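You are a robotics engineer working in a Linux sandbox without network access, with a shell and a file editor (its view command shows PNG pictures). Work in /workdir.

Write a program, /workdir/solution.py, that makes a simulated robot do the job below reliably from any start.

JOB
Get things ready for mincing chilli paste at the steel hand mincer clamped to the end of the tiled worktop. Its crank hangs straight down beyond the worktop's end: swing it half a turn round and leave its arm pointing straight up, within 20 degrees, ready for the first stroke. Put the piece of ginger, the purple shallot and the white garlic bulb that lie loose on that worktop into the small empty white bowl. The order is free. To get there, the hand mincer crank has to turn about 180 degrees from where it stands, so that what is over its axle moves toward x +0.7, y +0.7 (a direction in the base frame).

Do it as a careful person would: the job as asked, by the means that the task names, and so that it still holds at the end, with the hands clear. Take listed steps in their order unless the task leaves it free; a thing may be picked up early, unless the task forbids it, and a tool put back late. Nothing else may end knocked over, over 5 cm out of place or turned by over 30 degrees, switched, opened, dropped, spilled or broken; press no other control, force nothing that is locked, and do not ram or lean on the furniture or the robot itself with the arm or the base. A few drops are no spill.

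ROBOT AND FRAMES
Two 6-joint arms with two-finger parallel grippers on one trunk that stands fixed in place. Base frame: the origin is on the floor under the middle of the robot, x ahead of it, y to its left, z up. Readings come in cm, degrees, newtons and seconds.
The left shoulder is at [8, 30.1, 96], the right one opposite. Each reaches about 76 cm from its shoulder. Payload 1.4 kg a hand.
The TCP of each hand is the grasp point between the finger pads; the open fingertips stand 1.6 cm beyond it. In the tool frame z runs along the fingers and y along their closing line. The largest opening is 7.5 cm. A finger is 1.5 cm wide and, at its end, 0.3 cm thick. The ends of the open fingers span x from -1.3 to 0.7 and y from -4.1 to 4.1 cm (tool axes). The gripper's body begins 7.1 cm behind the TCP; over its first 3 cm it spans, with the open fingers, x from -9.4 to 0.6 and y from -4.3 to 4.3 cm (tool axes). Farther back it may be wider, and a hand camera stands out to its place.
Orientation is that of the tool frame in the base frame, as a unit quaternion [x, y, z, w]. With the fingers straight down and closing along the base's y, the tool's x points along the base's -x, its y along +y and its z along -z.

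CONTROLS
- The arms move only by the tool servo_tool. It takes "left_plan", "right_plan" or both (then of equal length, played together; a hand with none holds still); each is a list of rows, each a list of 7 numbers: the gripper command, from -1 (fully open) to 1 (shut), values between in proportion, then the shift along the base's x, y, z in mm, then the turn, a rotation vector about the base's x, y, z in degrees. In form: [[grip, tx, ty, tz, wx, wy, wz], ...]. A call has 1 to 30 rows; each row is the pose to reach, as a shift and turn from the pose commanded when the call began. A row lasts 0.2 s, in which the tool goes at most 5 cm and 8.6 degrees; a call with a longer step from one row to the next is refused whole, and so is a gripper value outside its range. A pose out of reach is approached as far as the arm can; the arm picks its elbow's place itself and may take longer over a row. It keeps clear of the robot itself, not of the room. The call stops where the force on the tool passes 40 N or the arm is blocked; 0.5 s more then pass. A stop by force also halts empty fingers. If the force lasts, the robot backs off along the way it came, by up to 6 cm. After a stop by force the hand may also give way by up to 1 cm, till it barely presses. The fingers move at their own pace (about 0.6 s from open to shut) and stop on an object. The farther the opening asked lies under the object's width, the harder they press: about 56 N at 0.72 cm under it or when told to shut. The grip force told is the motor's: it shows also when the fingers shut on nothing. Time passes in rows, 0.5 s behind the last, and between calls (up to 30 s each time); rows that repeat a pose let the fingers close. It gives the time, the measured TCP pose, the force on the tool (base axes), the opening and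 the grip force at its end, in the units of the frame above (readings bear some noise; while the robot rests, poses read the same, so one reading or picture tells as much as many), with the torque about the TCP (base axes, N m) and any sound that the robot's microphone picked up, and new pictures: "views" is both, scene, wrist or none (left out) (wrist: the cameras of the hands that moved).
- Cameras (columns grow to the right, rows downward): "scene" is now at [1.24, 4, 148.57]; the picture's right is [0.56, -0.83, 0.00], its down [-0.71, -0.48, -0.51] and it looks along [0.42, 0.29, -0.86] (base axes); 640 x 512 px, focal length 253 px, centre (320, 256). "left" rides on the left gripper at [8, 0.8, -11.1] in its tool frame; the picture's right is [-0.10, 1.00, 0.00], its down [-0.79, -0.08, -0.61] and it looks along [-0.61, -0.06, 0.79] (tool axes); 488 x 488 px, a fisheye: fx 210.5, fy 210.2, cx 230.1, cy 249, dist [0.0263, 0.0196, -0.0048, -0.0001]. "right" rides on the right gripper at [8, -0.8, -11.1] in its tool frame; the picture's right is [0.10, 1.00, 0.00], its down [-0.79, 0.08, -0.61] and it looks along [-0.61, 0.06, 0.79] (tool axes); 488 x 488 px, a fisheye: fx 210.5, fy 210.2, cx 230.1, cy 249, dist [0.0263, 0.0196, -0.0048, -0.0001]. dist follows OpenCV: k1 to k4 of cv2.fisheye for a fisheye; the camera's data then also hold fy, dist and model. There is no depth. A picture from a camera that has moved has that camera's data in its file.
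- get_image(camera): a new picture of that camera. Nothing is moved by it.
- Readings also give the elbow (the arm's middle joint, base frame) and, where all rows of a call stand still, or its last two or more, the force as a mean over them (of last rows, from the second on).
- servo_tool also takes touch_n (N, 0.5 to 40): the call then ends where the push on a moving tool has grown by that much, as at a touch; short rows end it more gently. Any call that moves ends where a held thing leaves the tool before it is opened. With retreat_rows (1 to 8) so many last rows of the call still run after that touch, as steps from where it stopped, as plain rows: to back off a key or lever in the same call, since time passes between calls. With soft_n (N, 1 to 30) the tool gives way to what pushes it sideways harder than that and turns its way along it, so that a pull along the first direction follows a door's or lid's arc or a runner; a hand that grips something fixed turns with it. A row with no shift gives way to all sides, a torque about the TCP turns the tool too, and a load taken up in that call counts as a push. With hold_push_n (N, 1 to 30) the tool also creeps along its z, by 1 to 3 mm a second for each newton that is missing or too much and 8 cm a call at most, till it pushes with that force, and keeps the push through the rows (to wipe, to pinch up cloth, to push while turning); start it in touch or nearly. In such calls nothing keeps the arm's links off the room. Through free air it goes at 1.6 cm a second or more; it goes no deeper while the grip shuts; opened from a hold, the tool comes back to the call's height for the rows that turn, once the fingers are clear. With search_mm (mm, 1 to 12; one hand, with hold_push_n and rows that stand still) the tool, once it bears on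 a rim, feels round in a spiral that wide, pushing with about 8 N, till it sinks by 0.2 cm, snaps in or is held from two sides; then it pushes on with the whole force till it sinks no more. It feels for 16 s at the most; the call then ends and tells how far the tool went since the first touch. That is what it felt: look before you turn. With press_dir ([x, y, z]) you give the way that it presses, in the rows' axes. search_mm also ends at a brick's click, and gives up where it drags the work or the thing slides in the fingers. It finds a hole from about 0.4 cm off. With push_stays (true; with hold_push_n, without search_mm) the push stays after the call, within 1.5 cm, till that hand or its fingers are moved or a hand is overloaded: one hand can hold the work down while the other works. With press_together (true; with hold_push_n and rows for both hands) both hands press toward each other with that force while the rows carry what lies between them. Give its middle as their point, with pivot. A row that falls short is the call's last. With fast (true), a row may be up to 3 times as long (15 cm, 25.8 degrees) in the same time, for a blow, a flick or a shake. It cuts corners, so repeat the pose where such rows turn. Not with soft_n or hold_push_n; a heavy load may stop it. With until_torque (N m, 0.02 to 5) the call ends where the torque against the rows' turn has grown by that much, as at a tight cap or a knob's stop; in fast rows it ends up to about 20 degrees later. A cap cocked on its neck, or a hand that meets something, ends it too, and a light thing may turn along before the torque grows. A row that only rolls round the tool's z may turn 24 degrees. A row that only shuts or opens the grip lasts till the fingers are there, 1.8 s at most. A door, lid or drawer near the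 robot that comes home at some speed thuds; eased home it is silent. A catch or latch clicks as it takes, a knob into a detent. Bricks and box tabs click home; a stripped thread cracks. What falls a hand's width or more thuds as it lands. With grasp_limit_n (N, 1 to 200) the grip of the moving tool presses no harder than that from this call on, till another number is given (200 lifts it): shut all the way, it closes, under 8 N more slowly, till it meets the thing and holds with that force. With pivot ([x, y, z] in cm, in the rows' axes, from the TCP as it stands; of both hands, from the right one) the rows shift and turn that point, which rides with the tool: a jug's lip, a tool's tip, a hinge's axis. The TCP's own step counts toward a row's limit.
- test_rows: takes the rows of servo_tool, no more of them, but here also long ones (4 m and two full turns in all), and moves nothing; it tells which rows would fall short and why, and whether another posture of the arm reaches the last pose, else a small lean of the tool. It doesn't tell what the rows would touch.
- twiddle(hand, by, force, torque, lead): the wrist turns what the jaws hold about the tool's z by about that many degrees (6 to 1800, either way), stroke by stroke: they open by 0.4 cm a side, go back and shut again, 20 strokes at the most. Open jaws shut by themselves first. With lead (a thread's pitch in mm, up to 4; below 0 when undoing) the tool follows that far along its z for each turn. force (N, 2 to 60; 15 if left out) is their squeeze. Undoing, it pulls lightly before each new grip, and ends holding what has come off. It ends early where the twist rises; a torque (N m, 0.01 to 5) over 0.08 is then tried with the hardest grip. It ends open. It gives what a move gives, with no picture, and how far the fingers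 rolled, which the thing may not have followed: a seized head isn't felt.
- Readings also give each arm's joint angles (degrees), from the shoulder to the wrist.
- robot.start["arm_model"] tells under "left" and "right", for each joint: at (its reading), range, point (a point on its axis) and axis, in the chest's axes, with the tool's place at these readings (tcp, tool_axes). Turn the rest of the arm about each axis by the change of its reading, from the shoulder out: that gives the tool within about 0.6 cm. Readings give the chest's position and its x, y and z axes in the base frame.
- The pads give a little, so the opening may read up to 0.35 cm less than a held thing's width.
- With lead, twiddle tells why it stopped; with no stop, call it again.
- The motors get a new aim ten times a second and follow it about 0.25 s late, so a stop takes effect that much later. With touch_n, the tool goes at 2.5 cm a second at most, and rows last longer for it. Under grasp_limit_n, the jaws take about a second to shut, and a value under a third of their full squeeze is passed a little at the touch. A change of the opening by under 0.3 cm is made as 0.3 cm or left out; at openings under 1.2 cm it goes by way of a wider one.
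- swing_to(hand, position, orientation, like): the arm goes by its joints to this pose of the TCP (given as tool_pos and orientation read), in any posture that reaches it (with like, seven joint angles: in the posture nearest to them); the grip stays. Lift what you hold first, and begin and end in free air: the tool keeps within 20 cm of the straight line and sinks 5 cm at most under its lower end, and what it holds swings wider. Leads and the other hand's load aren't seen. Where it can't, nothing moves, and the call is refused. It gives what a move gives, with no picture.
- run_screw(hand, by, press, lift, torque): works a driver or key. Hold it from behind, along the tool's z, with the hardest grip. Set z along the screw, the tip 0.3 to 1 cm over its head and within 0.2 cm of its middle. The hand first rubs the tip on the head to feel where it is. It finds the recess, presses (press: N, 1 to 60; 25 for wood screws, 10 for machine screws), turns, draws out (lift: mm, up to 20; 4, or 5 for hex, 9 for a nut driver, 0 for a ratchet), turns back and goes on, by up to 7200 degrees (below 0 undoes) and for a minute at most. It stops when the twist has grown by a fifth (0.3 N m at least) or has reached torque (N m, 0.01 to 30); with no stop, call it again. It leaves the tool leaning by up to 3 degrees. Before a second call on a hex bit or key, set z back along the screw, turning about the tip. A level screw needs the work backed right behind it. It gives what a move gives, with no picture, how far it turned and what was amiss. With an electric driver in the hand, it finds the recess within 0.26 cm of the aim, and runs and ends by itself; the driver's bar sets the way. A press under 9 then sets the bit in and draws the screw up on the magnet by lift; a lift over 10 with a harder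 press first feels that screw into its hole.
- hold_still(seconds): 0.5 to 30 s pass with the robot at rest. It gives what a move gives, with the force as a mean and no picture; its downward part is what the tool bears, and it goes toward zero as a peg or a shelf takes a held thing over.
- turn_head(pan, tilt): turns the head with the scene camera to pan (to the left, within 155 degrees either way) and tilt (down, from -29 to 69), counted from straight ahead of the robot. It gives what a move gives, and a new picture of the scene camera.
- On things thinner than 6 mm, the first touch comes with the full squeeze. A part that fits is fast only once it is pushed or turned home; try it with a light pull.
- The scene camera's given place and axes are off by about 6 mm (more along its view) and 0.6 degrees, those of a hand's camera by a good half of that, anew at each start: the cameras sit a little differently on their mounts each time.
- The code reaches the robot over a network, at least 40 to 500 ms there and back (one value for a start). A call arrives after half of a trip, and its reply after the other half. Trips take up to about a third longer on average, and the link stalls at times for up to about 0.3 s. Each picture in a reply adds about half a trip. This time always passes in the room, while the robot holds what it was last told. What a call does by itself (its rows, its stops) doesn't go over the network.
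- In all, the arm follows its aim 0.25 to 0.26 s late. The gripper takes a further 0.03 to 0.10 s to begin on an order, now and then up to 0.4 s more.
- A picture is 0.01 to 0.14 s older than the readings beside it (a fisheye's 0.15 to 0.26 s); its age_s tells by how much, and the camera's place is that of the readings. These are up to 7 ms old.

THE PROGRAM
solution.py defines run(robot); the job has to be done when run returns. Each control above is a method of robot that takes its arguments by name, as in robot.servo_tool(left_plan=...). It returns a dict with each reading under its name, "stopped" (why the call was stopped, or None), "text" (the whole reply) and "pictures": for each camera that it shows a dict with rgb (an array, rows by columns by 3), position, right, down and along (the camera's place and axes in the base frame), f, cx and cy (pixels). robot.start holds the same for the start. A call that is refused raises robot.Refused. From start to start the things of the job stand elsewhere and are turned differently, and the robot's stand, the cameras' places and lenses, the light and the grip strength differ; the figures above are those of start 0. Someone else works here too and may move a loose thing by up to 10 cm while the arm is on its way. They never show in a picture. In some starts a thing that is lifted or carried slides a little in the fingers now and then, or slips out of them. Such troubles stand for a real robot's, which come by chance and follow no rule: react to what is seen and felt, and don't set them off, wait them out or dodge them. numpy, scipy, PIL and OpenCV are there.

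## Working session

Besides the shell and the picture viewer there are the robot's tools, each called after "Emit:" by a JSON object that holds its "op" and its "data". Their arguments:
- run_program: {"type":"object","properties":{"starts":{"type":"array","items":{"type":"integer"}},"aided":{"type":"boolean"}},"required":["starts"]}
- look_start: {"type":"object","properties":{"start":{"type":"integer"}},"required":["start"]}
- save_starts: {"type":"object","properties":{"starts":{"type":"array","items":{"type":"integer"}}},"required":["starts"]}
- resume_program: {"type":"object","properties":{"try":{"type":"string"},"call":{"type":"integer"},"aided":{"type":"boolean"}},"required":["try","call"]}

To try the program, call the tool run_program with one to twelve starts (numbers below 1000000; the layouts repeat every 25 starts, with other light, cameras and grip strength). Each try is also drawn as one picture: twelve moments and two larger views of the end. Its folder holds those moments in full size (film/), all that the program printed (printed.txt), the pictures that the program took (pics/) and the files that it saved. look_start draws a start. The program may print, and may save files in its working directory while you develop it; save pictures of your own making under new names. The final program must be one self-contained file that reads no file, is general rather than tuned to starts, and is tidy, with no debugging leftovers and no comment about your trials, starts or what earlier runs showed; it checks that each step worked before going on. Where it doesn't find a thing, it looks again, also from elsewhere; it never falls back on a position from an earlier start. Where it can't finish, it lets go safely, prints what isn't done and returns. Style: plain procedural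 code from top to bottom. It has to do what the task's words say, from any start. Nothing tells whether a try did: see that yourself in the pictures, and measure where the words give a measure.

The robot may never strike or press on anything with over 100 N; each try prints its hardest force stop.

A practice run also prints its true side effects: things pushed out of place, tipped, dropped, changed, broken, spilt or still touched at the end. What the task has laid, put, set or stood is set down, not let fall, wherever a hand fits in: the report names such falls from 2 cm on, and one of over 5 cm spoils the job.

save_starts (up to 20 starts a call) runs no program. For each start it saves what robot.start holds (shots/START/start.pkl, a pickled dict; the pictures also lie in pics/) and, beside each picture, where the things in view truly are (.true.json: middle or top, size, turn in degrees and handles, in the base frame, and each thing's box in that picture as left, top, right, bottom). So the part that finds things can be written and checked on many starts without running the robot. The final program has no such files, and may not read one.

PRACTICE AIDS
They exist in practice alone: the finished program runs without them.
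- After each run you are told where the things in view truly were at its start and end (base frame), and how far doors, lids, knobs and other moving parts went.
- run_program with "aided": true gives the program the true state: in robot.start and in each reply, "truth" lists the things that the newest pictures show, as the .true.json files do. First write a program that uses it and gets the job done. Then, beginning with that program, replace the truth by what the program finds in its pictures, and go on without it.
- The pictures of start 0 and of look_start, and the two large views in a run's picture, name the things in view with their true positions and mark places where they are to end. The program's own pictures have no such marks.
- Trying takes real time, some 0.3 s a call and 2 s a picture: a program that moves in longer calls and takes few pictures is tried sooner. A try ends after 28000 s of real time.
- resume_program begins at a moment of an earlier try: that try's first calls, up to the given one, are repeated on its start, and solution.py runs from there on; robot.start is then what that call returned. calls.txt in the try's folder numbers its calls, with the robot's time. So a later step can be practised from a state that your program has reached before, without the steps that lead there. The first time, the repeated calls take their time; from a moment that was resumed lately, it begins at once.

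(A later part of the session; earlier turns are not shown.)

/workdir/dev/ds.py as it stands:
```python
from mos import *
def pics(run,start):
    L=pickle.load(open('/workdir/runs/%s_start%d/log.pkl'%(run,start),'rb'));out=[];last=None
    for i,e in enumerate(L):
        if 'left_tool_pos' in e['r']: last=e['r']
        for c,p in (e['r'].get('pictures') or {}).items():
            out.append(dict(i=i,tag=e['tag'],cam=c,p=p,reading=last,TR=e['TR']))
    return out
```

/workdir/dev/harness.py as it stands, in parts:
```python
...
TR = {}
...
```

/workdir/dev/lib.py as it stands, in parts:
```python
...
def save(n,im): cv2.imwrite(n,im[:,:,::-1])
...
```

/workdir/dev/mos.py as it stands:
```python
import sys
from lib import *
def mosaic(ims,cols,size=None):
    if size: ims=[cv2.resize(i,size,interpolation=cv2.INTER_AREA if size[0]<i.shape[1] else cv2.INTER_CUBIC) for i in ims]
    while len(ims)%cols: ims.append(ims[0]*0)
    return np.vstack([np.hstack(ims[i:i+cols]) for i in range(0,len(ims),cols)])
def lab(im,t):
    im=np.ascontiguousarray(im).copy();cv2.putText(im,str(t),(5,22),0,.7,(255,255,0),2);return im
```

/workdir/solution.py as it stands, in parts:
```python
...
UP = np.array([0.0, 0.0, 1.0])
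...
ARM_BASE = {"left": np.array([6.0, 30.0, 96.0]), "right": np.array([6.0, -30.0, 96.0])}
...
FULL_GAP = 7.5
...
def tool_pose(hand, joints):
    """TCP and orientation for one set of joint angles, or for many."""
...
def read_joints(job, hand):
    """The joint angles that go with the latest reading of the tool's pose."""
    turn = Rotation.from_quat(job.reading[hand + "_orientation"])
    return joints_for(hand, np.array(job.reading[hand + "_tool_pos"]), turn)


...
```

View /workdir/dev/m.png

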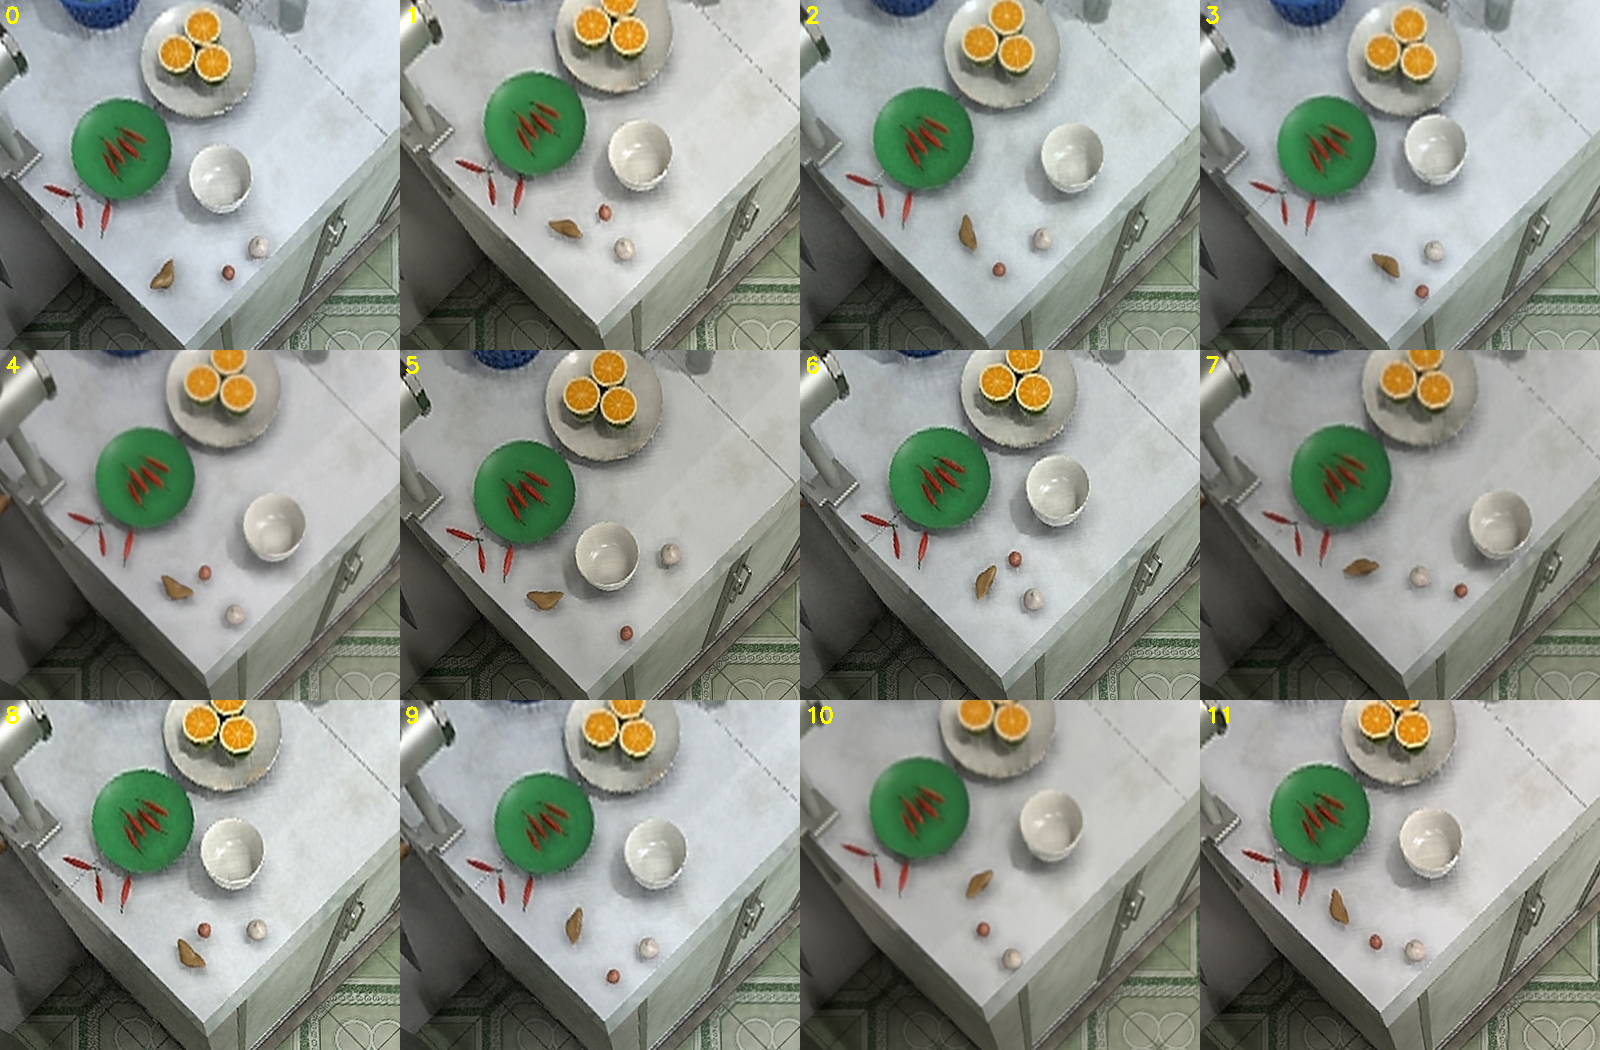

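View /workdir/dev/m2.png

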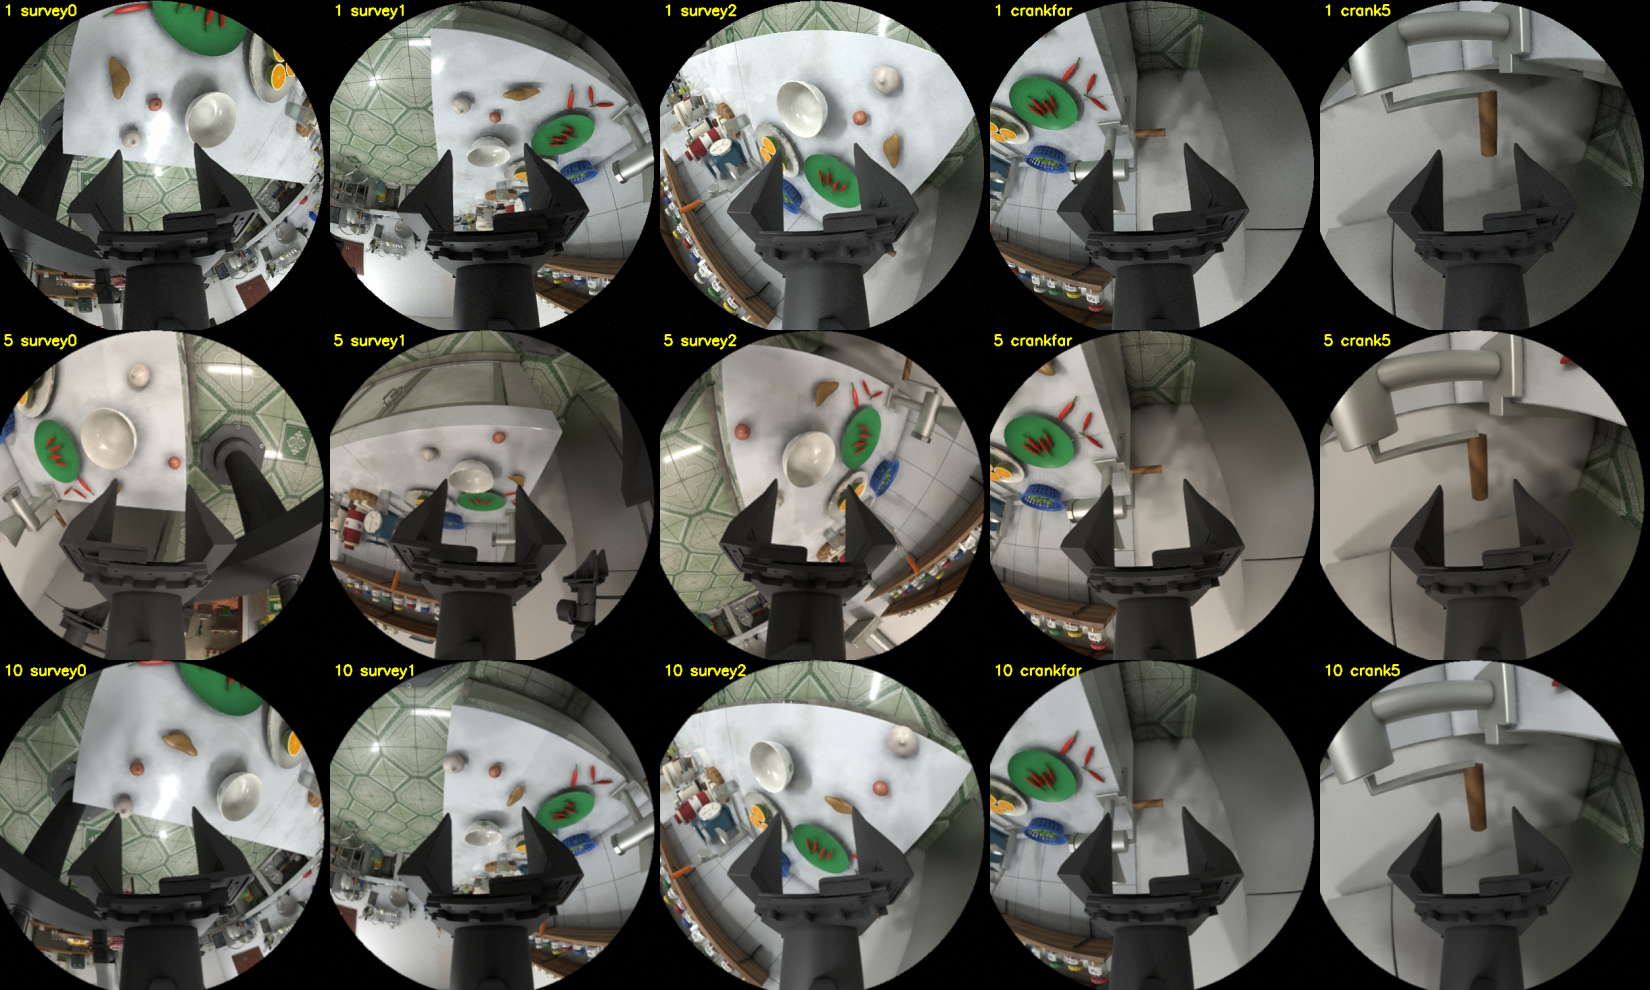

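```bash
cd /workdir/dev; cat > v3.py <<'E'
from ds import *
def feat(rgb):
    L=np.log(rgb.astype(np.float32)+6);return np.dstack([L[...,0]-L[...,1],L[...,1]-L[...,2],L[...,1]])
def show(p,box,s):
    q=dict(p);q['rgb']=feat(p['rgb']);F=top(q,75.8,*box,s)
    h,w=F.shape[:2];m=np.median(F[h//4:3*h//4,w//4:3*w//4].reshape(-1,3),0);F=F-m
    F[...,:2]=cv2.GaussianBlur(F[...,:2],(0,0),1)
    return np.clip(np.dstack([F[...,0]/.12,F[...,1]/.12,0*F[...,2]])*200+55,0,255).astype(np.uint8)
ims=[]
for s in [1,2,4,7,8,10]:
    for d in pics('011',s):
        if d['tag']=='scene' or d['cam']=='left' and d['tag'].startswith('survey'): ims.append(lab(show(d['p'],(32,78,-18,30),5.5),'%d %s'%(s,d['tag'])))
save('m.png',mosaic([ims[j*4+i] for i in range(4) for j in range(6)],6))
E
python3 v3.py
```

```text
(no output)
```

View /workdir/dev/m.png

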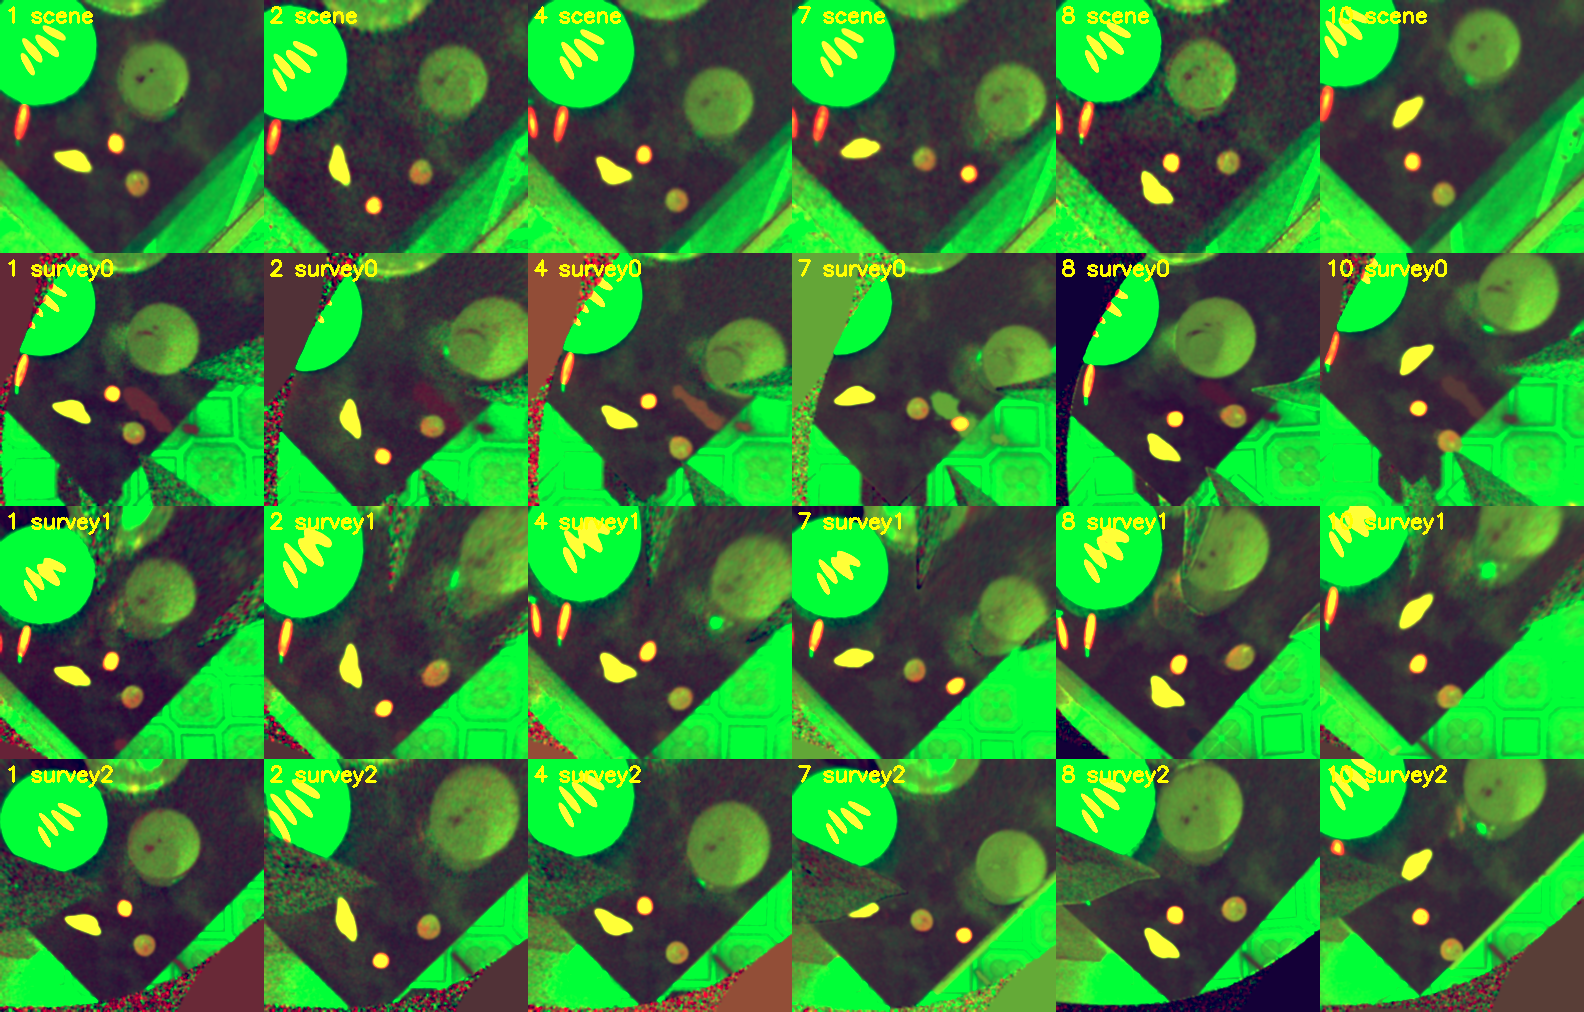

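```bash
cd /workdir/src; cat > p2_sight.py <<'E'


# ---------------------------------------------------------------- shapes

WORKTOP = 73.9
TO_WALL = np.array([1.0, 1.0, 0.0]) / np.sqrt(2)
OFF_END = np.cross(UP, TO_WALL)
ROOM_AXES = np.array([TO_WALL, OFF_END, UP])

# Tint is log(red / green) and log(green / blue) against the worktop's. Level is the height over the
# worktop of the middle that is tracked: the rim's for a dish. Length is that of the axis of a long thing.
KINDS = {
    "bowl": SimpleNamespace(tint=(0.027, 0.058), radius=5.9, level=5.55, height=5.6, length=0.0, dish=True),
    "plate": SimpleNamespace(tint=(-0.80, 0.42), radius=10.0, level=2.2, height=2.4, length=0.0, dish=True),
    "ginger": SimpleNamespace(tint=(0.25, 0.41), radius=1.6, level=1.3, height=2.7, length=5.2, dish=False),
    "garlic": SimpleNamespace(tint=(0.065, 0.055), radius=2.1, level=1.7, height=3.7, length=0.0, dish=False),
    "shallot": SimpleNamespace(tint=(0.40, 0.15), radius=1.4, level=1.4, height=3.1, length=0.0, dish=False),
    "grip": SimpleNamespace(tint=(0.27, 0.33), radius=1.2, level=3.5, height=4.7, length=6.3, dish=False),
}
LOOSE = ("ginger", "garlic", "shallot")


def unit(vectors):
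    return vectors / np.linalg.norm(vectors, axis=-1, keepdims=True)


def box_points(xs, ys, zs):
    return np.stack(np.meshgrid(xs, ys, zs), -1).reshape(-1, 3)


def finger_points(gap, side):
    """Points on one finger, in the tool frame."""
    points = []
    for z in np.linspace(1.6, -6.2, 11):
        back = np.interp(z, [-6.2, -5, -4, -2, 0, 1.6], [-9.6, -9.5, -7.2, -4.2, -2.0, -0.6])
        thick = np.interp(z, [-5.8, 1.6], [2.4, 0.3])
        points.append(box_points(np.linspace(back, 0.65, 4), side * (gap / 2 + np.array([0, thick])), z))
    return np.vstack(points)


def hand_parts(gap):
    """Points on the two fingers, the body with its motor and the camera, in the tool frame."""
    body = np.vstack([box_points(np.linspace(-9.4, 0.6, 5), np.linspace(-4.6, 4.6, 7), [-6.8, -10]),
                      box_points([-7.6, -1.2], [-3.2, 0, 3.2], [-13, -17, -22])])
    camera = box_points([3, 5.5, 7.4, 10.3], [-2.2, 0, 2.2], [-10.6, -13.6])
    return finger_points(gap, -1), finger_points(gap, 1), body, camera


def thing_points(name, middle, axis):
    """Points on a loose thing: a ball, drawn out along its axis if it is long."""
    kind = KINDS[name]
    ball = unit(np.delete(box_points(*[[-1.0, 0.0, 1.0]] * 3), 13, 0))
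    if not kind.length:
        return middle + kind.radius * ball
    stations = [(-0.62, 0.5), (-0.3, 0.75), (0.0, 0.95), (0.3, 0.75), (0.62, 0.5)]
    return np.vstack([middle + at * kind.length * axis + size * kind.radius * ball for at, size in stations])


# ---------------------------------------------------------------- pictures

def to_pixels(lens, points):
    """Pixels of points that are given in the camera's frame."""
    x, y, z = np.moveaxis(points, -1, 0)
    if lens.get("model") == "fisheye":
        radial = np.hypot(x, y) + 1e-9
        angle = np.arctan2(radial, z)
        scale = angle * np.polyval([*lens["dist"][::-1], 1], angle ** 2) / radial
    else:
        scale = 1 / np.maximum(z, 1e-3)
    return np.stack([lens["cx"] + lens["f"] * scale * x, lens["cy"] + lens.get("fy", lens["f"]) * scale * y], -1)


def to_rays(lens, pixels):
    """Unit rays of pixels, in the camera's frame."""
    x, y = (pixels[..., 0] - lens["cx"]) / lens["f"], (pixels[..., 1] - lens["cy"]) / lens.get("fy", lens["f"])
    if lens.get("model") != "fisheye":
        return unit(np.stack([x, y, np.ones_like(x)], -1))
    angle = radial = np.hypot(x, y) + 1e-9
    for _ in range(10):
        angle = radial / np.polyval([*lens["dist"][::-1], 1], angle ** 2)
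    return np.stack([x * np.sin(angle) / radial, y * np.sin(angle) / radial, np.cos(angle)], -1)


def told_camera(picture):
    """A camera's place and orientation as the robot tells them."""
    axes = np.array([picture["right"], picture["down"], picture["along"]], float).T
    return np.array(picture["position"], float), Rotation.from_matrix(axes)


def sample(view, image, points):
    """An image's values where these points in the room appear; nan outside of it."""
    seen = to_pixels(view.lens, (points - view.place) @ view.turn.as_matrix()).astype(np.float32)
    return cv2.remap(image, seen, None, cv2.INTER_LINEAR, borderValue=(np.nan,) * 4)


def grid_around(middle, reach, step, axes=np.eye(3)[:2]):
    """A square grid of points in the plane of two axes; level if they are left out."""
    steps = np.arange(-round(reach / step), round(reach / step) + 1) * step
    return middle + steps[None, :, None] * axes[0] + steps[:, None, None] * axes[1]


def meet_plane(view, ray, point, normal=UP):
    """Where a ray of the camera meets the plane through a point."""
    direction = view.turn.apply(ray)
    return view.place + direction * ((point - view.place) @ normal) / (direction @ normal)


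def hidden_by_hand(job, hand, lens):
    """The pixels of a hand's camera that show the hand, what it holds or the black border."""
    arm = job.arms[hand]
    parts = list(hand_parts(job.reading[hand + "_finger_gap"])[:3])
    if arm.load is not None:
        parts.append(arm.load)
    errors = job.errors[hand]
    mount, mount_turn = arm.mount
    turn = (mount_turn * Rotation.from_rotvec(errors[:3], degrees=True)).as_matrix()
    hidden = np.ones(lens["rgb"].shape[:2], np.uint8)
    cv2.circle(hidden, (round(lens["cx"]), round(lens["cy"])), round(1.15 * lens["f"]), 0, -1)
    for part in parts:
        pixels = to_pixels(lens, (part - mount - mount_turn.apply(errors[3:6])) @ turn)
        cv2.fillConvexPoly(hidden, cv2.convexHull(pixels.round().astype(np.int32)), 1)
    return cv2.dilate(hidden, cv2.getStructuringElement(cv2.MORPH_ELLIPSE, (11, 11))) > 0


def make_view(job, camera, picture):
    """Work a picture up: its colours, the camera's orientation in the room and the fingertips in it."""
    rgb = np.asarray(picture["rgb"])
    red, green, blue = np.moveaxis(np.log(rgb.astype(np.float32) + 6), -1, 0)
    colour = cv2.GaussianBlur(np.dstack([red - green, green - blue, green]), (0, 0), 0.7)
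    view = SimpleNamespace(camera=camera, lens=picture, colour=colour, sights={}, tips=[], joints=None)
    hidden = np.zeros(green.shape, bool)
    if camera in job.arms:
        view.joints = read_joints(job, camera)
        hidden = hidden_by_hand(job, camera, picture)
        view.tips = find_fingertips(job, view, green)
    colour[hidden | (cv2.dilate(rgb.max(2), np.ones((2, 2), np.uint8)) > 252)] = np.nan
    places, turns = camera_poses(job, camera, [view], job.errors[camera])
    view.place, view.turn = places[0], turns[0]
    view.room_turn, view.room_weight = align_with_room(view, hidden)
    view.turn = view.room_turn
    job.views.append(view)
    return view


def find_fingertips(job, view, brightness):
    """Pairs of a fingertip in the tool frame and its ray, for the open tips that stand against a bright ground."""
    arm = job.arms[view.camera]
    gap = job.reading[view.camera + "_finger_gap"]
    if gap < 5 or arm.load is not None:
        return []
    mount, mount_turn = arm.mount
    found = []
    for side in (-1, 1):
        tip = np.array([0.65, side * (gap / 2 + 0.15), 1.6])
        left, top = (to_pixels(view.lens, mount_turn.inv().apply(tip - mount)) - [16, 16]).round().astype(int)
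        patch = brightness[top:top + 44, left:left + 33]
        dark, bright = np.percentile(patch[-6:], 10), np.median(patch[:16])
        count, labels = cv2.connectedComponents((np.exp(patch) < (np.exp(dark) + np.exp(bright)) / 2).astype(np.uint8))
        rows, columns = np.nonzero(labels == 1)
        if count == 2 and bright - dark > 0.7 and 0 < rows.min() and rows.max() == 43:
            end = rows <= rows.min() + 2
            if end.sum() < 24:
                found.append((tip, to_rays(view.lens, np.array([left + columns[end].mean(), top + rows.min() - 1.0]))))
    return found


def align_with_room(view, hidden):
    """The camera's orientation at which straight edges run along the room's axes, and how well it is known."""
    gray = cv2.cvtColor(np.ascontiguousarray(view.lens["rgb"]), cv2.COLOR_RGB2GRAY)
    segments = cv2.createLineSegmentDetector().detect(gray)[0]
    ends = np.zeros((0, 2, 2)) if segments is None else segments.reshape(-1, 2, 2).astype(float)
    length = np.linalg.norm(ends[:, 0] - ends[:, 1], axis=1)
    column, row = np.clip(ends.mean(1), 0, np.array(gray.shape[::-1]) - 1).astype(int).T
    keep = (length > 10) & ~hidden[row, column]
    rays, length = to_rays(view.lens, ends[keep]), length[keep]
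    normals, middles = unit(np.cross(rays[:, 0], rays[:, 1])), unit(rays.sum(1))
    turn, each = view.turn, np.arange(len(length))
    for spread in (6, 5, 4, 3, 2, 1.5, 1, 0.7, 0.5, 0.5, 0.5):
        across = normals @ turn.as_matrix().T
        lever = np.sqrt(np.maximum(1 - (middles @ turn.as_matrix().T @ ROOM_AXES.T) ** 2, 0)) + 1e-3
        misses = np.degrees(across @ ROOM_AXES.T) / lever
        axis = np.abs(misses).argmin(1)
        miss, lever = misses[each, axis], lever[each, axis]
        variance = spread ** 2 + (20 / length) ** 2
        weight = np.minimum(length, 60) / 20 / variance / (1 + miss ** 2 / variance) ** 2 * (lever > 0.25)
        slopes = np.cross(across, ROOM_AXES[axis]) / lever[:, None]
        information = (slopes.T * weight) @ slopes + np.eye(3) / 25
        pull = (slopes.T * weight) @ miss + (turn * view.turn.inv()).as_rotvec(degrees=True) / 25
        turn = Rotation.from_rotvec(-np.linalg.solve(information, pull), degrees=True) * turn
    covariance = 2 * np.linalg.inv(information) + 0.25 ** 2 * np.eye(3)
    return turn, np.linalg.cholesky(np.linalg.inv(covariance)).T


# ---------------------------------------------------------------- finding things

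def ground_colour(view, middle, reach):
    """The commonest pale colour round a place: the worktop's, or the wall's behind the crank."""
    colours = sample(view, view.colour, grid_around(middle, reach, reach / 40)).reshape(-1, 3)
    colours = colours[np.abs(colours[:, :2]).max(1) < 0.25]
    if len(colours) < 100:
        return None
    colours = colours[colours[:, 2] > np.percentile(colours[:, 2], 85) - 0.45]
    seeds = colours[::len(colours) // 150 + 1]
    close = np.linalg.norm(colours[None, :, :2] - seeds[:, None, :2], axis=2) < 0.022
    return np.median(colours[close[close.sum(1).argmax()]], 0)


def likeness(colour, name):
    """From 0 for the ground's colour and for strange ones to 1 for this thing's."""
    tint = np.array(KINDS[name].tint, np.float32)
    size = np.linalg.norm(tint)
    along = colour[..., :2] @ tint / size ** 2
    across = (colour[..., 0] * tint[1] - colour[..., 1] * tint[0]) / size ** 2
    width = 0.3 * np.abs(along) + 0.03 / size
    return np.clip(along, 0, 1) / (1 + (across / width) ** 4) / (1 + (along / 2.2) ** 8)


def bare(colour):
    """1 where the worktop itself shows."""
    plain = (np.linalg.norm(colour[..., :2], axis=-1) < 0.045) & (colour[..., 2] > -0.8)
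    return np.where(np.isnan(colour[..., 2]), np.nan, plain).astype(np.float32)


def mean_within(image, inner, outer):
    """The mean of the known values in a ring round each cell, and the share of them that is known."""
    span = np.arange(-int(outer), int(outer) + 1)
    distance = np.hypot(*np.meshgrid(span, span))
    ring = ((distance >= inner) & (distance <= outer)).astype(np.float32)
    known, total = (cv2.filter2D(layer.astype(np.float32), -1, ring / ring.sum(), borderType=cv2.BORDER_CONSTANT)
                    for layer in (~np.isnan(image), np.nan_to_num(image)))
    return total / np.maximum(known, 0.05), known


def search(view, colour, name, middle, reach, allowed):
    """The level place within reach of a middle that looks most like the thing, or None."""
    kind = KINDS[name]
    step = min(kind.radius / 5, 0.5)
    points = grid_around(middle, reach + 2.6 * kind.radius, step)
    seen = sample(view, colour, points)
    like = likeness(seen, name).astype(np.float32)
    inner = (1.15 if kind.dish else 1.6) * kind.radius / step
    inside, known = mean_within(like, 0, (0.95 if kind.dish else 0.8) * kind.radius / step)
    outside = mean_within(like, inner, inner + 1.5 / step)[0]
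    score = (inside - outside) * np.minimum(known / 0.6, 1)
    score *= np.minimum(mean_within(bare(seen), inner, inner + 1.5 / step)[0] / 0.3, 1) if allowed is None else allowed(points)
    score[np.linalg.norm(points - middle, axis=2) > reach] = 0
    best = np.unravel_index(score.argmax(), score.shape)
    view.score = score[best]
    return points[best] if score[best] > 0.4 else None


def facing_axes(view, middle):
    """Two axes at right angles to the line of sight to a place."""
    sight = unit(middle - view.place)
    first = unit(np.cross(sight, view.turn.apply([0, 1, 0])))
    return np.array([first, np.cross(sight, first)])


def fit_outline(view, like, name, middle):
    """Fit a circle to a round thing's outline. Gives its middle and how many cm that may be off, or None."""
    kind = KINDS[name]
    axes = np.eye(3)[:2] if kind.dish else facing_axes(view, middle)
    angles = np.linspace(0, 2 * np.pi, 48, endpoint=False)
    spokes = np.c_[np.cos(angles), np.sin(angles)]
    radius = kind.radius
    for _ in range(3):
        radii = radius + min(0.8 * radius, 2.2) * np.linspace(-1, 1, 41)
        along = sample(view, like, middle + radii[None, :, None] * (spokes @ axes)[:, None])
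        windows = np.lib.stride_tricks.sliding_window_view(along, 13, axis=1)
        drop = np.nan_to_num(windows @ np.array([1, 2, 3, 4, 4, 3, 0, -3, -4, -4, -3, -2, -1]) / 17, nan=-1)
        at = drop[:, 1:-1].argmax(1) + 1
        before, best, after = (drop[np.arange(48), at + shift] for shift in (-1, 0, 1))
        good = (best > 0.25) & (np.minimum(before, after) > -1) & (best >= np.maximum(before, after))
        if kind.dish:
            sight = middle + radius * spokes @ axes - view.place
            good &= np.sum(sight[:, :2] * spokes, 1) > 0.25 * sight[:, 2]
        if good.sum() < 13:
            return None
        edges = radii[at[good] + 6, None] * spokes[good]
        noise = 0.04 + 0.7 * np.linalg.norm(middle - view.place) / view.lens["f"]
        slack = 0.03 * kind.radius if kind.dish else 0.15 * kind.radius

        def misfit(circle):
            return np.r_[(np.linalg.norm(edges - circle[:2], axis=1) - circle[2]) / noise, 2 * (circle[2] - kind.radius) / slack]

        fit = least_squares(misfit, [0, 0, radius], loss="cauchy")
        middle, radius = middle + fit.x[:2] @ axes, fit.x[2]
    agree = np.abs(fit.fun[:-1]) < 2.5
    view.info = (int(agree.sum()), round(radius, 2))
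    if agree.sum() < 13 or abs(radius / kind.radius - 1) > (0.15 if kind.dish else 0.3):
        return None
    slopes = np.vstack([np.c_[spokes[good][agree], np.ones(agree.sum())] / noise / 2, [0, 0, 1 / slack]])
    return middle, np.sqrt(np.linalg.eigvalsh(np.linalg.inv(slopes.T @ slopes)[:2, :2])[-1]), None


def fit_blob(view, like, name, middle):
    """The middle of a long thing's patch, how many cm that may be off and its level axis, or None."""
    kind = KINDS[name]
    points = grid_around(middle, 8, 0.1, facing_axes(view, middle))
    seen = sample(view, like, points)
    patch = cv2.morphologyEx((seen > 0.45).astype(np.uint8), cv2.MORPH_CLOSE, np.ones((5, 5), np.uint8))
    labels = cv2.connectedComponents(patch)[1]
    patch = labels == np.bincount(labels[70:91, 70:91].ravel(), minlength=2)[1:].argmax() + 1
    area = patch.sum() * 0.01 / (2 * kind.radius * (kind.length + kind.radius))
    rim = (cv2.dilate(patch.astype(np.uint8), np.ones((5, 5), np.uint8)) > 0) & ~patch
    view.info = (round(area, 2), round(np.isnan(seen[rim]).mean(), 2))
    if not 0.25 < area < 1.6 or np.isnan(seen[rim]).mean() > 0.12:
        return None
    centre = points[patch].mean(0)
    rays = points[patch] - view.place
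    level = rays[:, :2] * ((middle[2] - view.place[2]) / rays[:, 2:])
    slant = (centre - view.place)[:2] / (centre - view.place)[2]
    spread = np.cov(level.T) - np.outer(slant, slant) * (kind.height - kind.level) ** 2 / 5
    return centre, 0.15 + 3 * np.isnan(seen[rim]).mean(), np.r_[np.linalg.eigh(spread)[1][:, 1], 0]


def spot(view, name, middle, reach, allowed=None):
    """Look for a thing near a place. Gives its ray, the ray's doubt in degrees, its place and axis, or None."""
    kind = KINDS[name]
    view.score = view.info = None
    ground = ground_colour(view, middle, max(reach, 10) + 1.5 * kind.radius)
    if ground is None:
        return None
    colour = view.colour - ground
    rough = search(view, colour, name, middle, reach, allowed)
    if rough is None:
        return None
    fit = (fit_blob if kind.length else fit_outline)(view, likeness(colour, name).astype(np.float32), name, rough)
    if fit is None:
        return None
    centre, doubt, axis = fit
    ray = view.turn.inv().apply(unit(centre - view.place))
    doubt = np.hypot(0.25, np.degrees(np.hypot(doubt, 0.08) / np.linalg.norm(centre - view.place)))
    return SimpleNamespace(ray=ray, doubt=doubt, place=meet_plane(view, ray, middle), axis=axis)


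# ---------------------------------------------------------------- calibration

# How far off each camera's turn and place on its mount and the six joints of its arm may be.
ERROR_SPREAD = {
    "scene": np.array([0.6, 0.6, 0.6, 0.45, 0.45, 0.8, 1, 1, 1, 1, 1, 1]),
    "left": np.array([0.35, 0.35, 0.35, 0.25, 0.25, 0.4, 1.5, 3, 3.5, 4, 2.5, 2.5]),
    "right": np.array([0.35, 0.35, 0.35, 0.25, 0.25, 0.4, 1.5, 3, 3.5, 4, 2.5, 2.5]),
}


def camera_poses(job, camera, views, errors):
    """Where a camera truly was at these views, given its errors."""
    if camera in job.arms:
        mount, mount_turn = job.arms[camera].mount
        places, turns = tool_pose(camera, np.array([view.joints for view in views]) + errors[6:])
        places, turns = places + turns.apply(mount), turns * mount_turn
    else:
        places, turns = zip(*[told_camera(view.lens) for view in views])
        places, turns = np.array(places), Rotation.concatenate(turns)
    return places + turns.apply(errors[3:6]), turns * Rotation.from_rotvec(errors[:3], degrees=True)


def calibrate(job):
    """Fit the errors of cameras and joints, and the landmarks' places, to all that has been seen."""
    groups = []
    for camera in ERROR_SPREAD:
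        views = [view for view in job.views if view.camera == camera]
        sights = [(k, mark, sight.ray, sight.doubt) for k, view in enumerate(views) for mark, sight in view.sights.items()]
        tips = [tip for view in views for tip in view.tips]
        if views:
            groups.append((camera, views, Rotation.concatenate([view.room_turn.inv() for view in views]),
                           np.array([view.room_weight for view in views]),
                           [np.array(column) for column in zip(*sights)], np.array(tips)))
    first = np.array([mark.first for mark in job.marks]).reshape(-1, 3)
    loose = np.array([[30, 30, mark.height_doubt] for mark in job.marks]).reshape(-1, 3)
    cut = 12 * len(groups)

    def misfit(guess):
        marks = guess[cut:].reshape(-1, 3)
        parts = [(marks - first) / loose]
        for (camera, views, from_room, weights, sights, tips), errors in zip(groups, guess[:cut].reshape(-1, 12)):
            places, turns = camera_poses(job, camera, views, errors)
            parts += [errors / ERROR_SPREAD[camera] / 2,
                      np.einsum("nij,nj->ni", weights, (turns * from_room).as_rotvec(degrees=True)) / 2]
            if sights:
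                k, mark, rays, doubts = sights
                parts.append(np.degrees(turns[k].apply(rays) - unit(marks[mark] - places[k])) / doubts[:, None] / 2)
            if len(tips):
                mount, mount_turn = job.arms[camera].mount
                seen = Rotation.from_rotvec(errors[:3], degrees=True).apply(tips[:, 1])
                due = unit(mount_turn.inv().apply(tips[:, 0] - mount) - errors[3:6])
                parts.append(np.degrees(seen - due) / (0.3 * np.sqrt(len(tips) / 2 + 1)) / 2)
        return np.concatenate([part.ravel() for part in parts])

    guess = np.concatenate([job.errors[group[0]] for group in groups] + [mark.place for mark in job.marks])
    guess = least_squares(misfit, guess, loss="soft_l1", max_nfev=12, ftol=1e-3).x
    guess = least_squares(misfit, guess, loss="cauchy", max_nfev=8, ftol=1e-3).x
    job.cost = misfit(guess)
    for mark, place in zip(job.marks, guess[cut:].reshape(-1, 3)):
        mark.place = place
    for (camera, views, *_), errors in zip(groups, guess[:cut].reshape(-1, 12)):
        job.errors[camera] = errors
        if camera in job.arms:
            job.arms[camera].offsets = errors[6:]
        for view, place, turn in zip(views, *camera_poses(job, camera, views, errors)):
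            view.place, view.turn = place, turn


def note_sight(job, view, name, sight, still_within=1.5):
    """Enter a sight of a thing. A thing that is new or has been moved becomes a new landmark."""
    thing = job.things.get(name)
    if thing is not None:
        miss = np.linalg.norm(np.cross(job.marks[thing.mark].place - view.place, view.turn.apply(sight.ray)))
    if thing is None or miss > still_within:
        job.marks.append(SimpleNamespace(first=sight.place, place=sight.place, height_doubt=1.5 if name == "grip" else 0.2))
        thing = job.things[name] = SimpleNamespace(mark=len(job.marks) - 1, axis=None)
    thing.place, thing.axis = sight.place, sight.axis
    view.sights[thing.mark] = sight
E
cat > ../dev/t2.py <<'E'
import sys,time
from ds import *
exec(open('../src/p1_arm.py').read()+open('../src/p2_sight.py').read())
np.set_printoptions(suppress=True,linewidth=200,precision=2)
TN={'bowl':'sauce bowl','plate':'plastic dish'}
def mkjob(start):
    job=SimpleNamespace(reading=start,arms={},views=[],marks=[],things={},errors={c:np.zeros(12) for c in ERROR_SPREAD})
    for h in ARM_BASE:
        p,R=told_camera(start['pictures'][h]);T=Rotation.from_quat(start[h+'_orientation']).inv()
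        job.arms[h]=SimpleNamespace(aim=read_joints(job,h),offsets=np.zeros(6),gap=FULL_GAP,load=None,mount=(T.apply(p-start[h+'_tool_pos']),T*R))
    return job
def process(s,verbose=False,run='011'):
    D=pics(run,s);job=mkjob(D[0]['reading']);TR=D[-1]['TR'];out=[]
    d=[d for d in D if d['tag']=='scene'][0];job.reading=d['reading']
    v=make_view(job,'scene',d['p'])
    for n in ['bowl','plate',*LOOSE]:
        sg=spot(v,n,np.array([50,5,WORKTOP+KINDS[n].level]),33)
        t=np.array(TR[TN.get(n,n)]['centre'])
        if sg: note_sight(job,v,n,sg)
        if verbose or sg is None or np.linalg.norm((sg.place-t)[:2])>2: print(s,'scene',n,v.score,v.info,None if sg is None else ((sg.place-t)[:2],round(sg.doubt,2)))
    for h in('left','right'):
        vs=[]
        for d in D:
            if d['cam']==h and d['tag'].startswith('survey'): job.reading=d['reading'];vs.append(make_view(job,h,d['p']))
        calibrate(job)
        for reach,still in((6,np.inf),(4,1.5)):
            for k,v in enumerate(vs):
                v.sights={}
                for n in list(job.things):
                    sg=spot(v,n,np.r_[job.marks[job.things[n].mark].place[:2],WORKTOP+KINDS[n].level],reach)
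                    if sg: note_sight(job,v,n,sg,still)
                    t=np.array(TR[TN.get(n,n)]['centre'])
                    if verbose and reach==4: print(s,h,k,n,v.score,v.info,None if sg is None else ((sg.place-job.marks[job.things[n].mark].place)[:2],round(sg.doubt,2)))
            calibrate(job)
    return job,D,TR
if __name__=='__main__':
  for s in map(int,sys.argv[1:]) if sys.argv[1:] else range(12):
    t0=time.time();job,D,TR=process(s,len(sys.argv)==2)
    print(s,'t %.1f'%(time.time()-t0),'marks',len(job.marks),'sights',[len(v.sights) for v in job.views],'tips',sum(len(v.tips) for v in job.views),'rms %.2f max %.1f'%(2*np.sqrt((job.cost**2).mean()),2*abs(job.cost).max()),' '.join('%s%s'%(n[:2],(job.marks[t.mark].place-np.r_[TR[TN.get(n,n)]['centre'][:2],WORKTOP+KINDS[n].level]).round(1)) for n,t in job.things.items()))
E
cd ../dev; python3 t2.py 1
```

```text
1 scene bowl 0.85534525 (20, np.float64(6.09)) (array([-0.51,  0.97]), np.float64(0.3))
1 scene plate 0.7290879 (26, np.float64(9.93)) (array([-0.5,  0.9]), np.float64(0.3))
1 scene ginger 0.8986019 (np.float64(0.56), np.float64(0.0)) (array([-0.52,  0.9 ]), np.float64(0.27))
1 scene garlic 0.9634846 (41, np.float64(2.0)) (array([-0.71,  0.86]), np.float64(0.27))
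1 scene shallot 0.8389011 (41, np.float64(1.22)) (array([-0.48,  0.83]), np.float64(0.27))
1 left 0 bowl 0.82194674 (28, np.float64(6.14)) (array([ 0.04, -0.2 ]), np.float64(0.36))
1 left 0 plate 0.580916 None None
1 left 0 ginger 0.8899275 (np.float64(0.77), np.float64(0.0)) (array([-0.04, -0.07]), np.float64(0.45))
1 left 0 garlic 0.94885814 (48, np.float64(1.99)) (array([ 0.01, -0.03]), np.float64(0.32))
1 left 0 shallot 0.97295654 (48, np.float64(1.3)) (array([ 0.01, -0.07]), np.float64(0.32))
1 left 1 bowl 0.76890874 (28, np.float64(6.02)) (array([-0.01,  0.15]), np.float64(0.35))
1 left 1 plate 0.74836576 (23, np.float64(9.98)) (array([-0.24,  0.05]), np.float64(0.35))
1 left 1 ginger 0.8867712 (np.float64(0.6), np.float64(0.0)) (array([0.04, 0.  ]), np.float64(0.41))
1 left 1 garlic 0.95654947 (48, np.float64(1.94)) (array([-0.13,  0.15]), np.float64(0.31))
1 left 1 shallot 0.9566217 (48, np.float64(1.27)) (array([-0.17,  0.13]), np.float64(0.31))
1 left 2 bowl 0.8853021 None None
1 left 2 plate 0.7585262 (24, np.float64(9.96)) (array([ 0.13, -0.  ]), np.float64(0.4))
1 left 2 ginger 0.89689445 (np.float64(0.63), np.float64(0.0)) (array([0.05, 0.05]), np.float64(0.43))
1 left 2 garlic 0.96604055 (48, np.float64(2.08)) (array([ 0.05, -0.04]), np.float64(0.34))
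1 left 2 shallot 0.952379 (48, np.float64(1.31)) (array([0.06, 0.02]), np.float64(0.32))
1 right 0 bowl 0.9156992 (30, np.float64(6.07)) (array([-0.06,  0.08]), np.float64(0.37))
1 right 0 plate 0.78595537 (31, np.float64(9.98)) (array([-0.03,  0.18]), np.float64(0.33))
1 right 0 ginger 0.31340942 None None
1 right 0 garlic 0.965671 (48, np.float64(2.02)) (array([-0.02, -0.19]), np.float64(0.32))
1 right 0 shallot 0.9604353 (48, np.float64(1.28)) (array([-0.08, -0.06]), np.float64(0.31))
1 right 1 bowl 0.4587031 None None
1 right 1 plate 0.6614279 (21, np.float64(9.87)) (array([-0.02, -0.26]), np.float64(0.37))
1 right 1 ginger 0.9418953 (np.float64(0.29), np.float64(0.28)) None
1 right 1 garlic 0.9698393 (48, np.float64(1.94)) (array([-0.15, -0.1 ]), np.float64(0.3))
1 right 1 shallot 0.9065676 (48, np.float64(1.22)) (array([ 0.02, -0.05]), np.float64(0.29))
1 right 2 bowl 0.816868 (23, np.float64(6.11)) (array([ 0.28, -0.01]), np.float64(0.38))
1 right 2 plate 0.7620319 (30, np.float64(9.95)) (array([-0.1 , -0.12]), np.float64(0.33))
1 right 2 ginger 0.8957022 (np.float64(0.55), np.float64(0.0)) (array([0.13, 0.13]), np.float64(0.41))
1 right 2 garlic 0.94843113 (48, np.float64(2.03)) (array([-0.  ,  0.03]), np.float64(0.33))
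1 right 2 shallot 0.9521411 (48, np.float64(1.28)) (array([-0.  ,  0.02]), np.float64(0.32))
1 t 4.5 marks 5 sights [5, 4, 5, 4, 4, 3, 5] tips 6 rms 0.60 max 3.7 bo[ 0.5 -0.1  0. ] pl[ 0.5  0.  -0. ] gi[ 0.3 -0.1  0. ] ga[ 0.3 -0.1 -0.1] sh[ 0.5 -0.1 -0. ]
```

```bash
cd /workdir/dev; python3 t2.py; python3 - <<'E'
from ds import *
for s in range(12):
    print(s,[(d['cam'][0],int(np.percentile(d['p']['rgb'].max(2),90)),round(float((d['p']['rgb'].max(2)>252).mean()*100),1)) for d in pics('011',s) if d['tag'][:2] in('sc','su')])
E
```

```text
0 t 4.6 marks 5 sights [5, 4, 5, 4, 4, 3, 5] tips 4 rms 0.55 max 2.6 bo[-0.   0.1  0. ] pl[-0.3  0.1 -0. ] gi[-0.3  0.5  0. ] ga[-0.2  0.1 -0. ] sh[-0.2  0.1 -0. ]
1 t 4.7 marks 5 sights [5, 4, 5, 4, 4, 3, 5] tips 6 rms 0.60 max 3.7 bo[ 0.5 -0.1  0. ] pl[ 0.5  0.  -0. ] gi[ 0.3 -0.1  0. ] ga[ 0.3 -0.1 -0.1] sh[ 0.5 -0.1 -0. ]
2 t 4.6 marks 5 sights [5, 4, 5, 4, 4, 5, 4] tips 5 rms 0.80 max 6.5 bo[-0.5  0.   0. ] pl[-0.9 -0.5 -0. ] gi[ 0.  -0.3  0. ] ga[-0.2  0.  -0.1] sh[-0.2 -0.3 -0. ]
3 t 4.3 marks 5 sights [5, 4, 5, 4, 4, 4, 5] tips 2 rms 0.75 max 7.7 bo[0.2 0.  0. ] pl[-0.1 -0.2 -0. ] gi[ 0.3 -0.2  0. ] ga[ 0.3 -0.1 -0.1] sh[ 0.4 -0.2 -0. ]
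4 t 4.3 marks 5 sights [5, 4, 5, 5, 3, 5, 5] tips 2 rms 0.46 max 4.2 bo[0. 0. 0.] pl[-0.4 -0.3 -0. ] gi[ 0.4 -0.1  0. ] ga[ 0.1 -0.1 -0.1] sh[-0.  -0.1  0. ]
5 t 4.4 marks 5 sights [5, 4, 5, 5, 4, 4, 4] tips 5 rms 0.45 max 1.8 bo[0.7 0.4 0. ] pl[ 0.5  0.3 -0. ] gi[1.  0.6 0. ] ga[ 0.7  0.3 -0. ] sh[ 0.8  0.2 -0. ]
6 t 4.4 marks 5 sights [5, 4, 5, 5, 4, 3, 4] tips 4 rms 0.38 max 1.7 bo[-0.6 -0.   0. ] pl[-0.8 -0.2  0. ] gi[-0.4 -0.3  0. ] ga[-0.6 -0.  -0.1] sh[-0.7 -0.1 -0. ]
7 t 4.4 marks 5 sights [5, 3, 5, 3, 4, 4, 5] tips 7 rms 0.46 max 1.9 bo[ 1.  -0.1  0. ] pl[ 0.9  0.1 -0. ] gi[1.  0.1 0. ] ga[ 0.9  0.  -0. ] sh[ 1.  -0.1 -0. ]
8 t 4.5 marks 5 sights [5, 4, 5, 5, 5, 4, 5] tips 1 rms 0.48 max 1.8 bo[0.1 0.1 0. ] pl[-0.1 -0.1  0. ] gi[0.6 0.  0. ] ga[ 0.3  0.1 -0.1] sh[ 0.3  0.  -0. ]
9 t 4.4 marks 5 sights [5, 4, 5, 4, 5, 3, 5] tips 3 rms 0.48 max 2.5 bo[-0.3  0.6  0. ] pl[-0.5  0.2  0. ] gi[0.4 0.1 0. ] ga[ 0.   0.6 -0.1] sh[ 0.2  0.4 -0. ]
10 t 4.4 marks 5 sights [5, 4, 5, 4, 3, 4, 5] tips 6 rms 1.07 max 8.3 bo[-0.5 -0.2  0. ] pl[-0.8 -0.3 -0. ] gi[-0.4 -0.3  0.1] ga[-0.6 -0.1 -0.1] sh[-0.6 -0.2 -0. ]
11 t 4.5 marks 5 sights [5, 4, 4, 4, 5, 4, 5] tips 4 rms 0.93 max 9.0 bo[0.1 0.6 0. ] pl[-0.1  0.3 -0. ] gi[0.4 0.5 0.1] ga[-0.1  0.5 -0.1] sh[ 0.1  0.5 -0. ]
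0 [('s', 203, 0.3), ('r', 202, 0.2), ('r', 179, 0.0), ('r', 194, 0.2), ('l', 194, 0.2), ('l', 207, 0.7), ('l', 218, 0.1), ('s', 188, 0.3)]
1 [('s', 198, 0.3), ('r', 201, 0.3), ('r', 192, 0.0), ('r', 189, 0.0), ('l', 210, 0.7), ('l', 204, 0.6), ('l', 232, 0.9), ('s', 187, 0.2)]
2 [('s', 200, 0.0), ('r', 211, 0.3), ('r', 210, 0.2), ('r', 221, 1.6), ('l', 193, 0.0), ('l', 204, 0.5), ('l', 195, 0.0), ('s', 185, 0.0)]
3 [('s', 198, 0.0), ('r', 209, 0.2), ('r', 202, 0.0), ('r', 198, 0.2), ('l', 193, 0.0), ('l', 204, 0.3), ('l', 200, 0.0), ('s', 182, 0.0)]
4 [('s', 195, 0.0), ('r', 229, 3.1), ('r', 210, 1.0), ('r', 202, 0.3), ('l', 210, 0.6), ('l', 198, 0.3), ('l', 193, 0.0), ('s', 175, 0.0)]
5 [('s', 183, 0.0), ('r', 205, 0.3), ('r', 165, 0.0), ('r', 186, 0.2), ('l', 207, 0.3), ('l', 193, 0.3), ('l', 207, 0.1), ('s', 163, 0.0)]
6 [('s', 198, 0.1), ('r', 206, 0.2), ('r', 201, 0.1), ('r', 187, 0.1), ('l', 228, 2.5), ('l', 198, 0.5), ('l', 206, 0.1), ('s', 177, 0.1)]
7 [('s', 168, 0.0), ('r', 195, 0.2), ('r', 188, 0.0), ('r', 168, 0.0), ('l', 234, 2.0), ('l', 225, 1.6), ('l', 232, 1.8), ('s', 160, 0.0)]
8 [('s', 205, 0.2), ('r', 188, 0.0), ('r', 184, 0.0), ('r', 174, 0.0), ('l', 197, 0.3), ('l', 194, 0.3), ('l', 189, 0.0), ('s', 189, 0.4)]
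9 [('s', 194, 0.3), ('r', 193, 0.3), ('r', 194, 0.0), ('r', 183, 0.0), ('l', 226, 1.9), ('l', 208, 0.4), ('l', 215, 0.2), ('s', 184, 0.2)]
10 [('s', 182, 0.0), ('r', 192, 0.2), ('r', 182, 0.0), ('r', 185, 0.2), ('l', 197, 0.5), ('l', 195, 0.1), ('l', 219, 0.2), ('s', 171, 0.0)]
11 [('s', 193, 0.1), ('r', 173, 0.0), ('r', 168, 0.0), ('r', 182, 0.1), ('l', 215, 1.0), ('l', 182, 0.0), ('l', 227, 0.1), ('s', 185, 0.2)]
```

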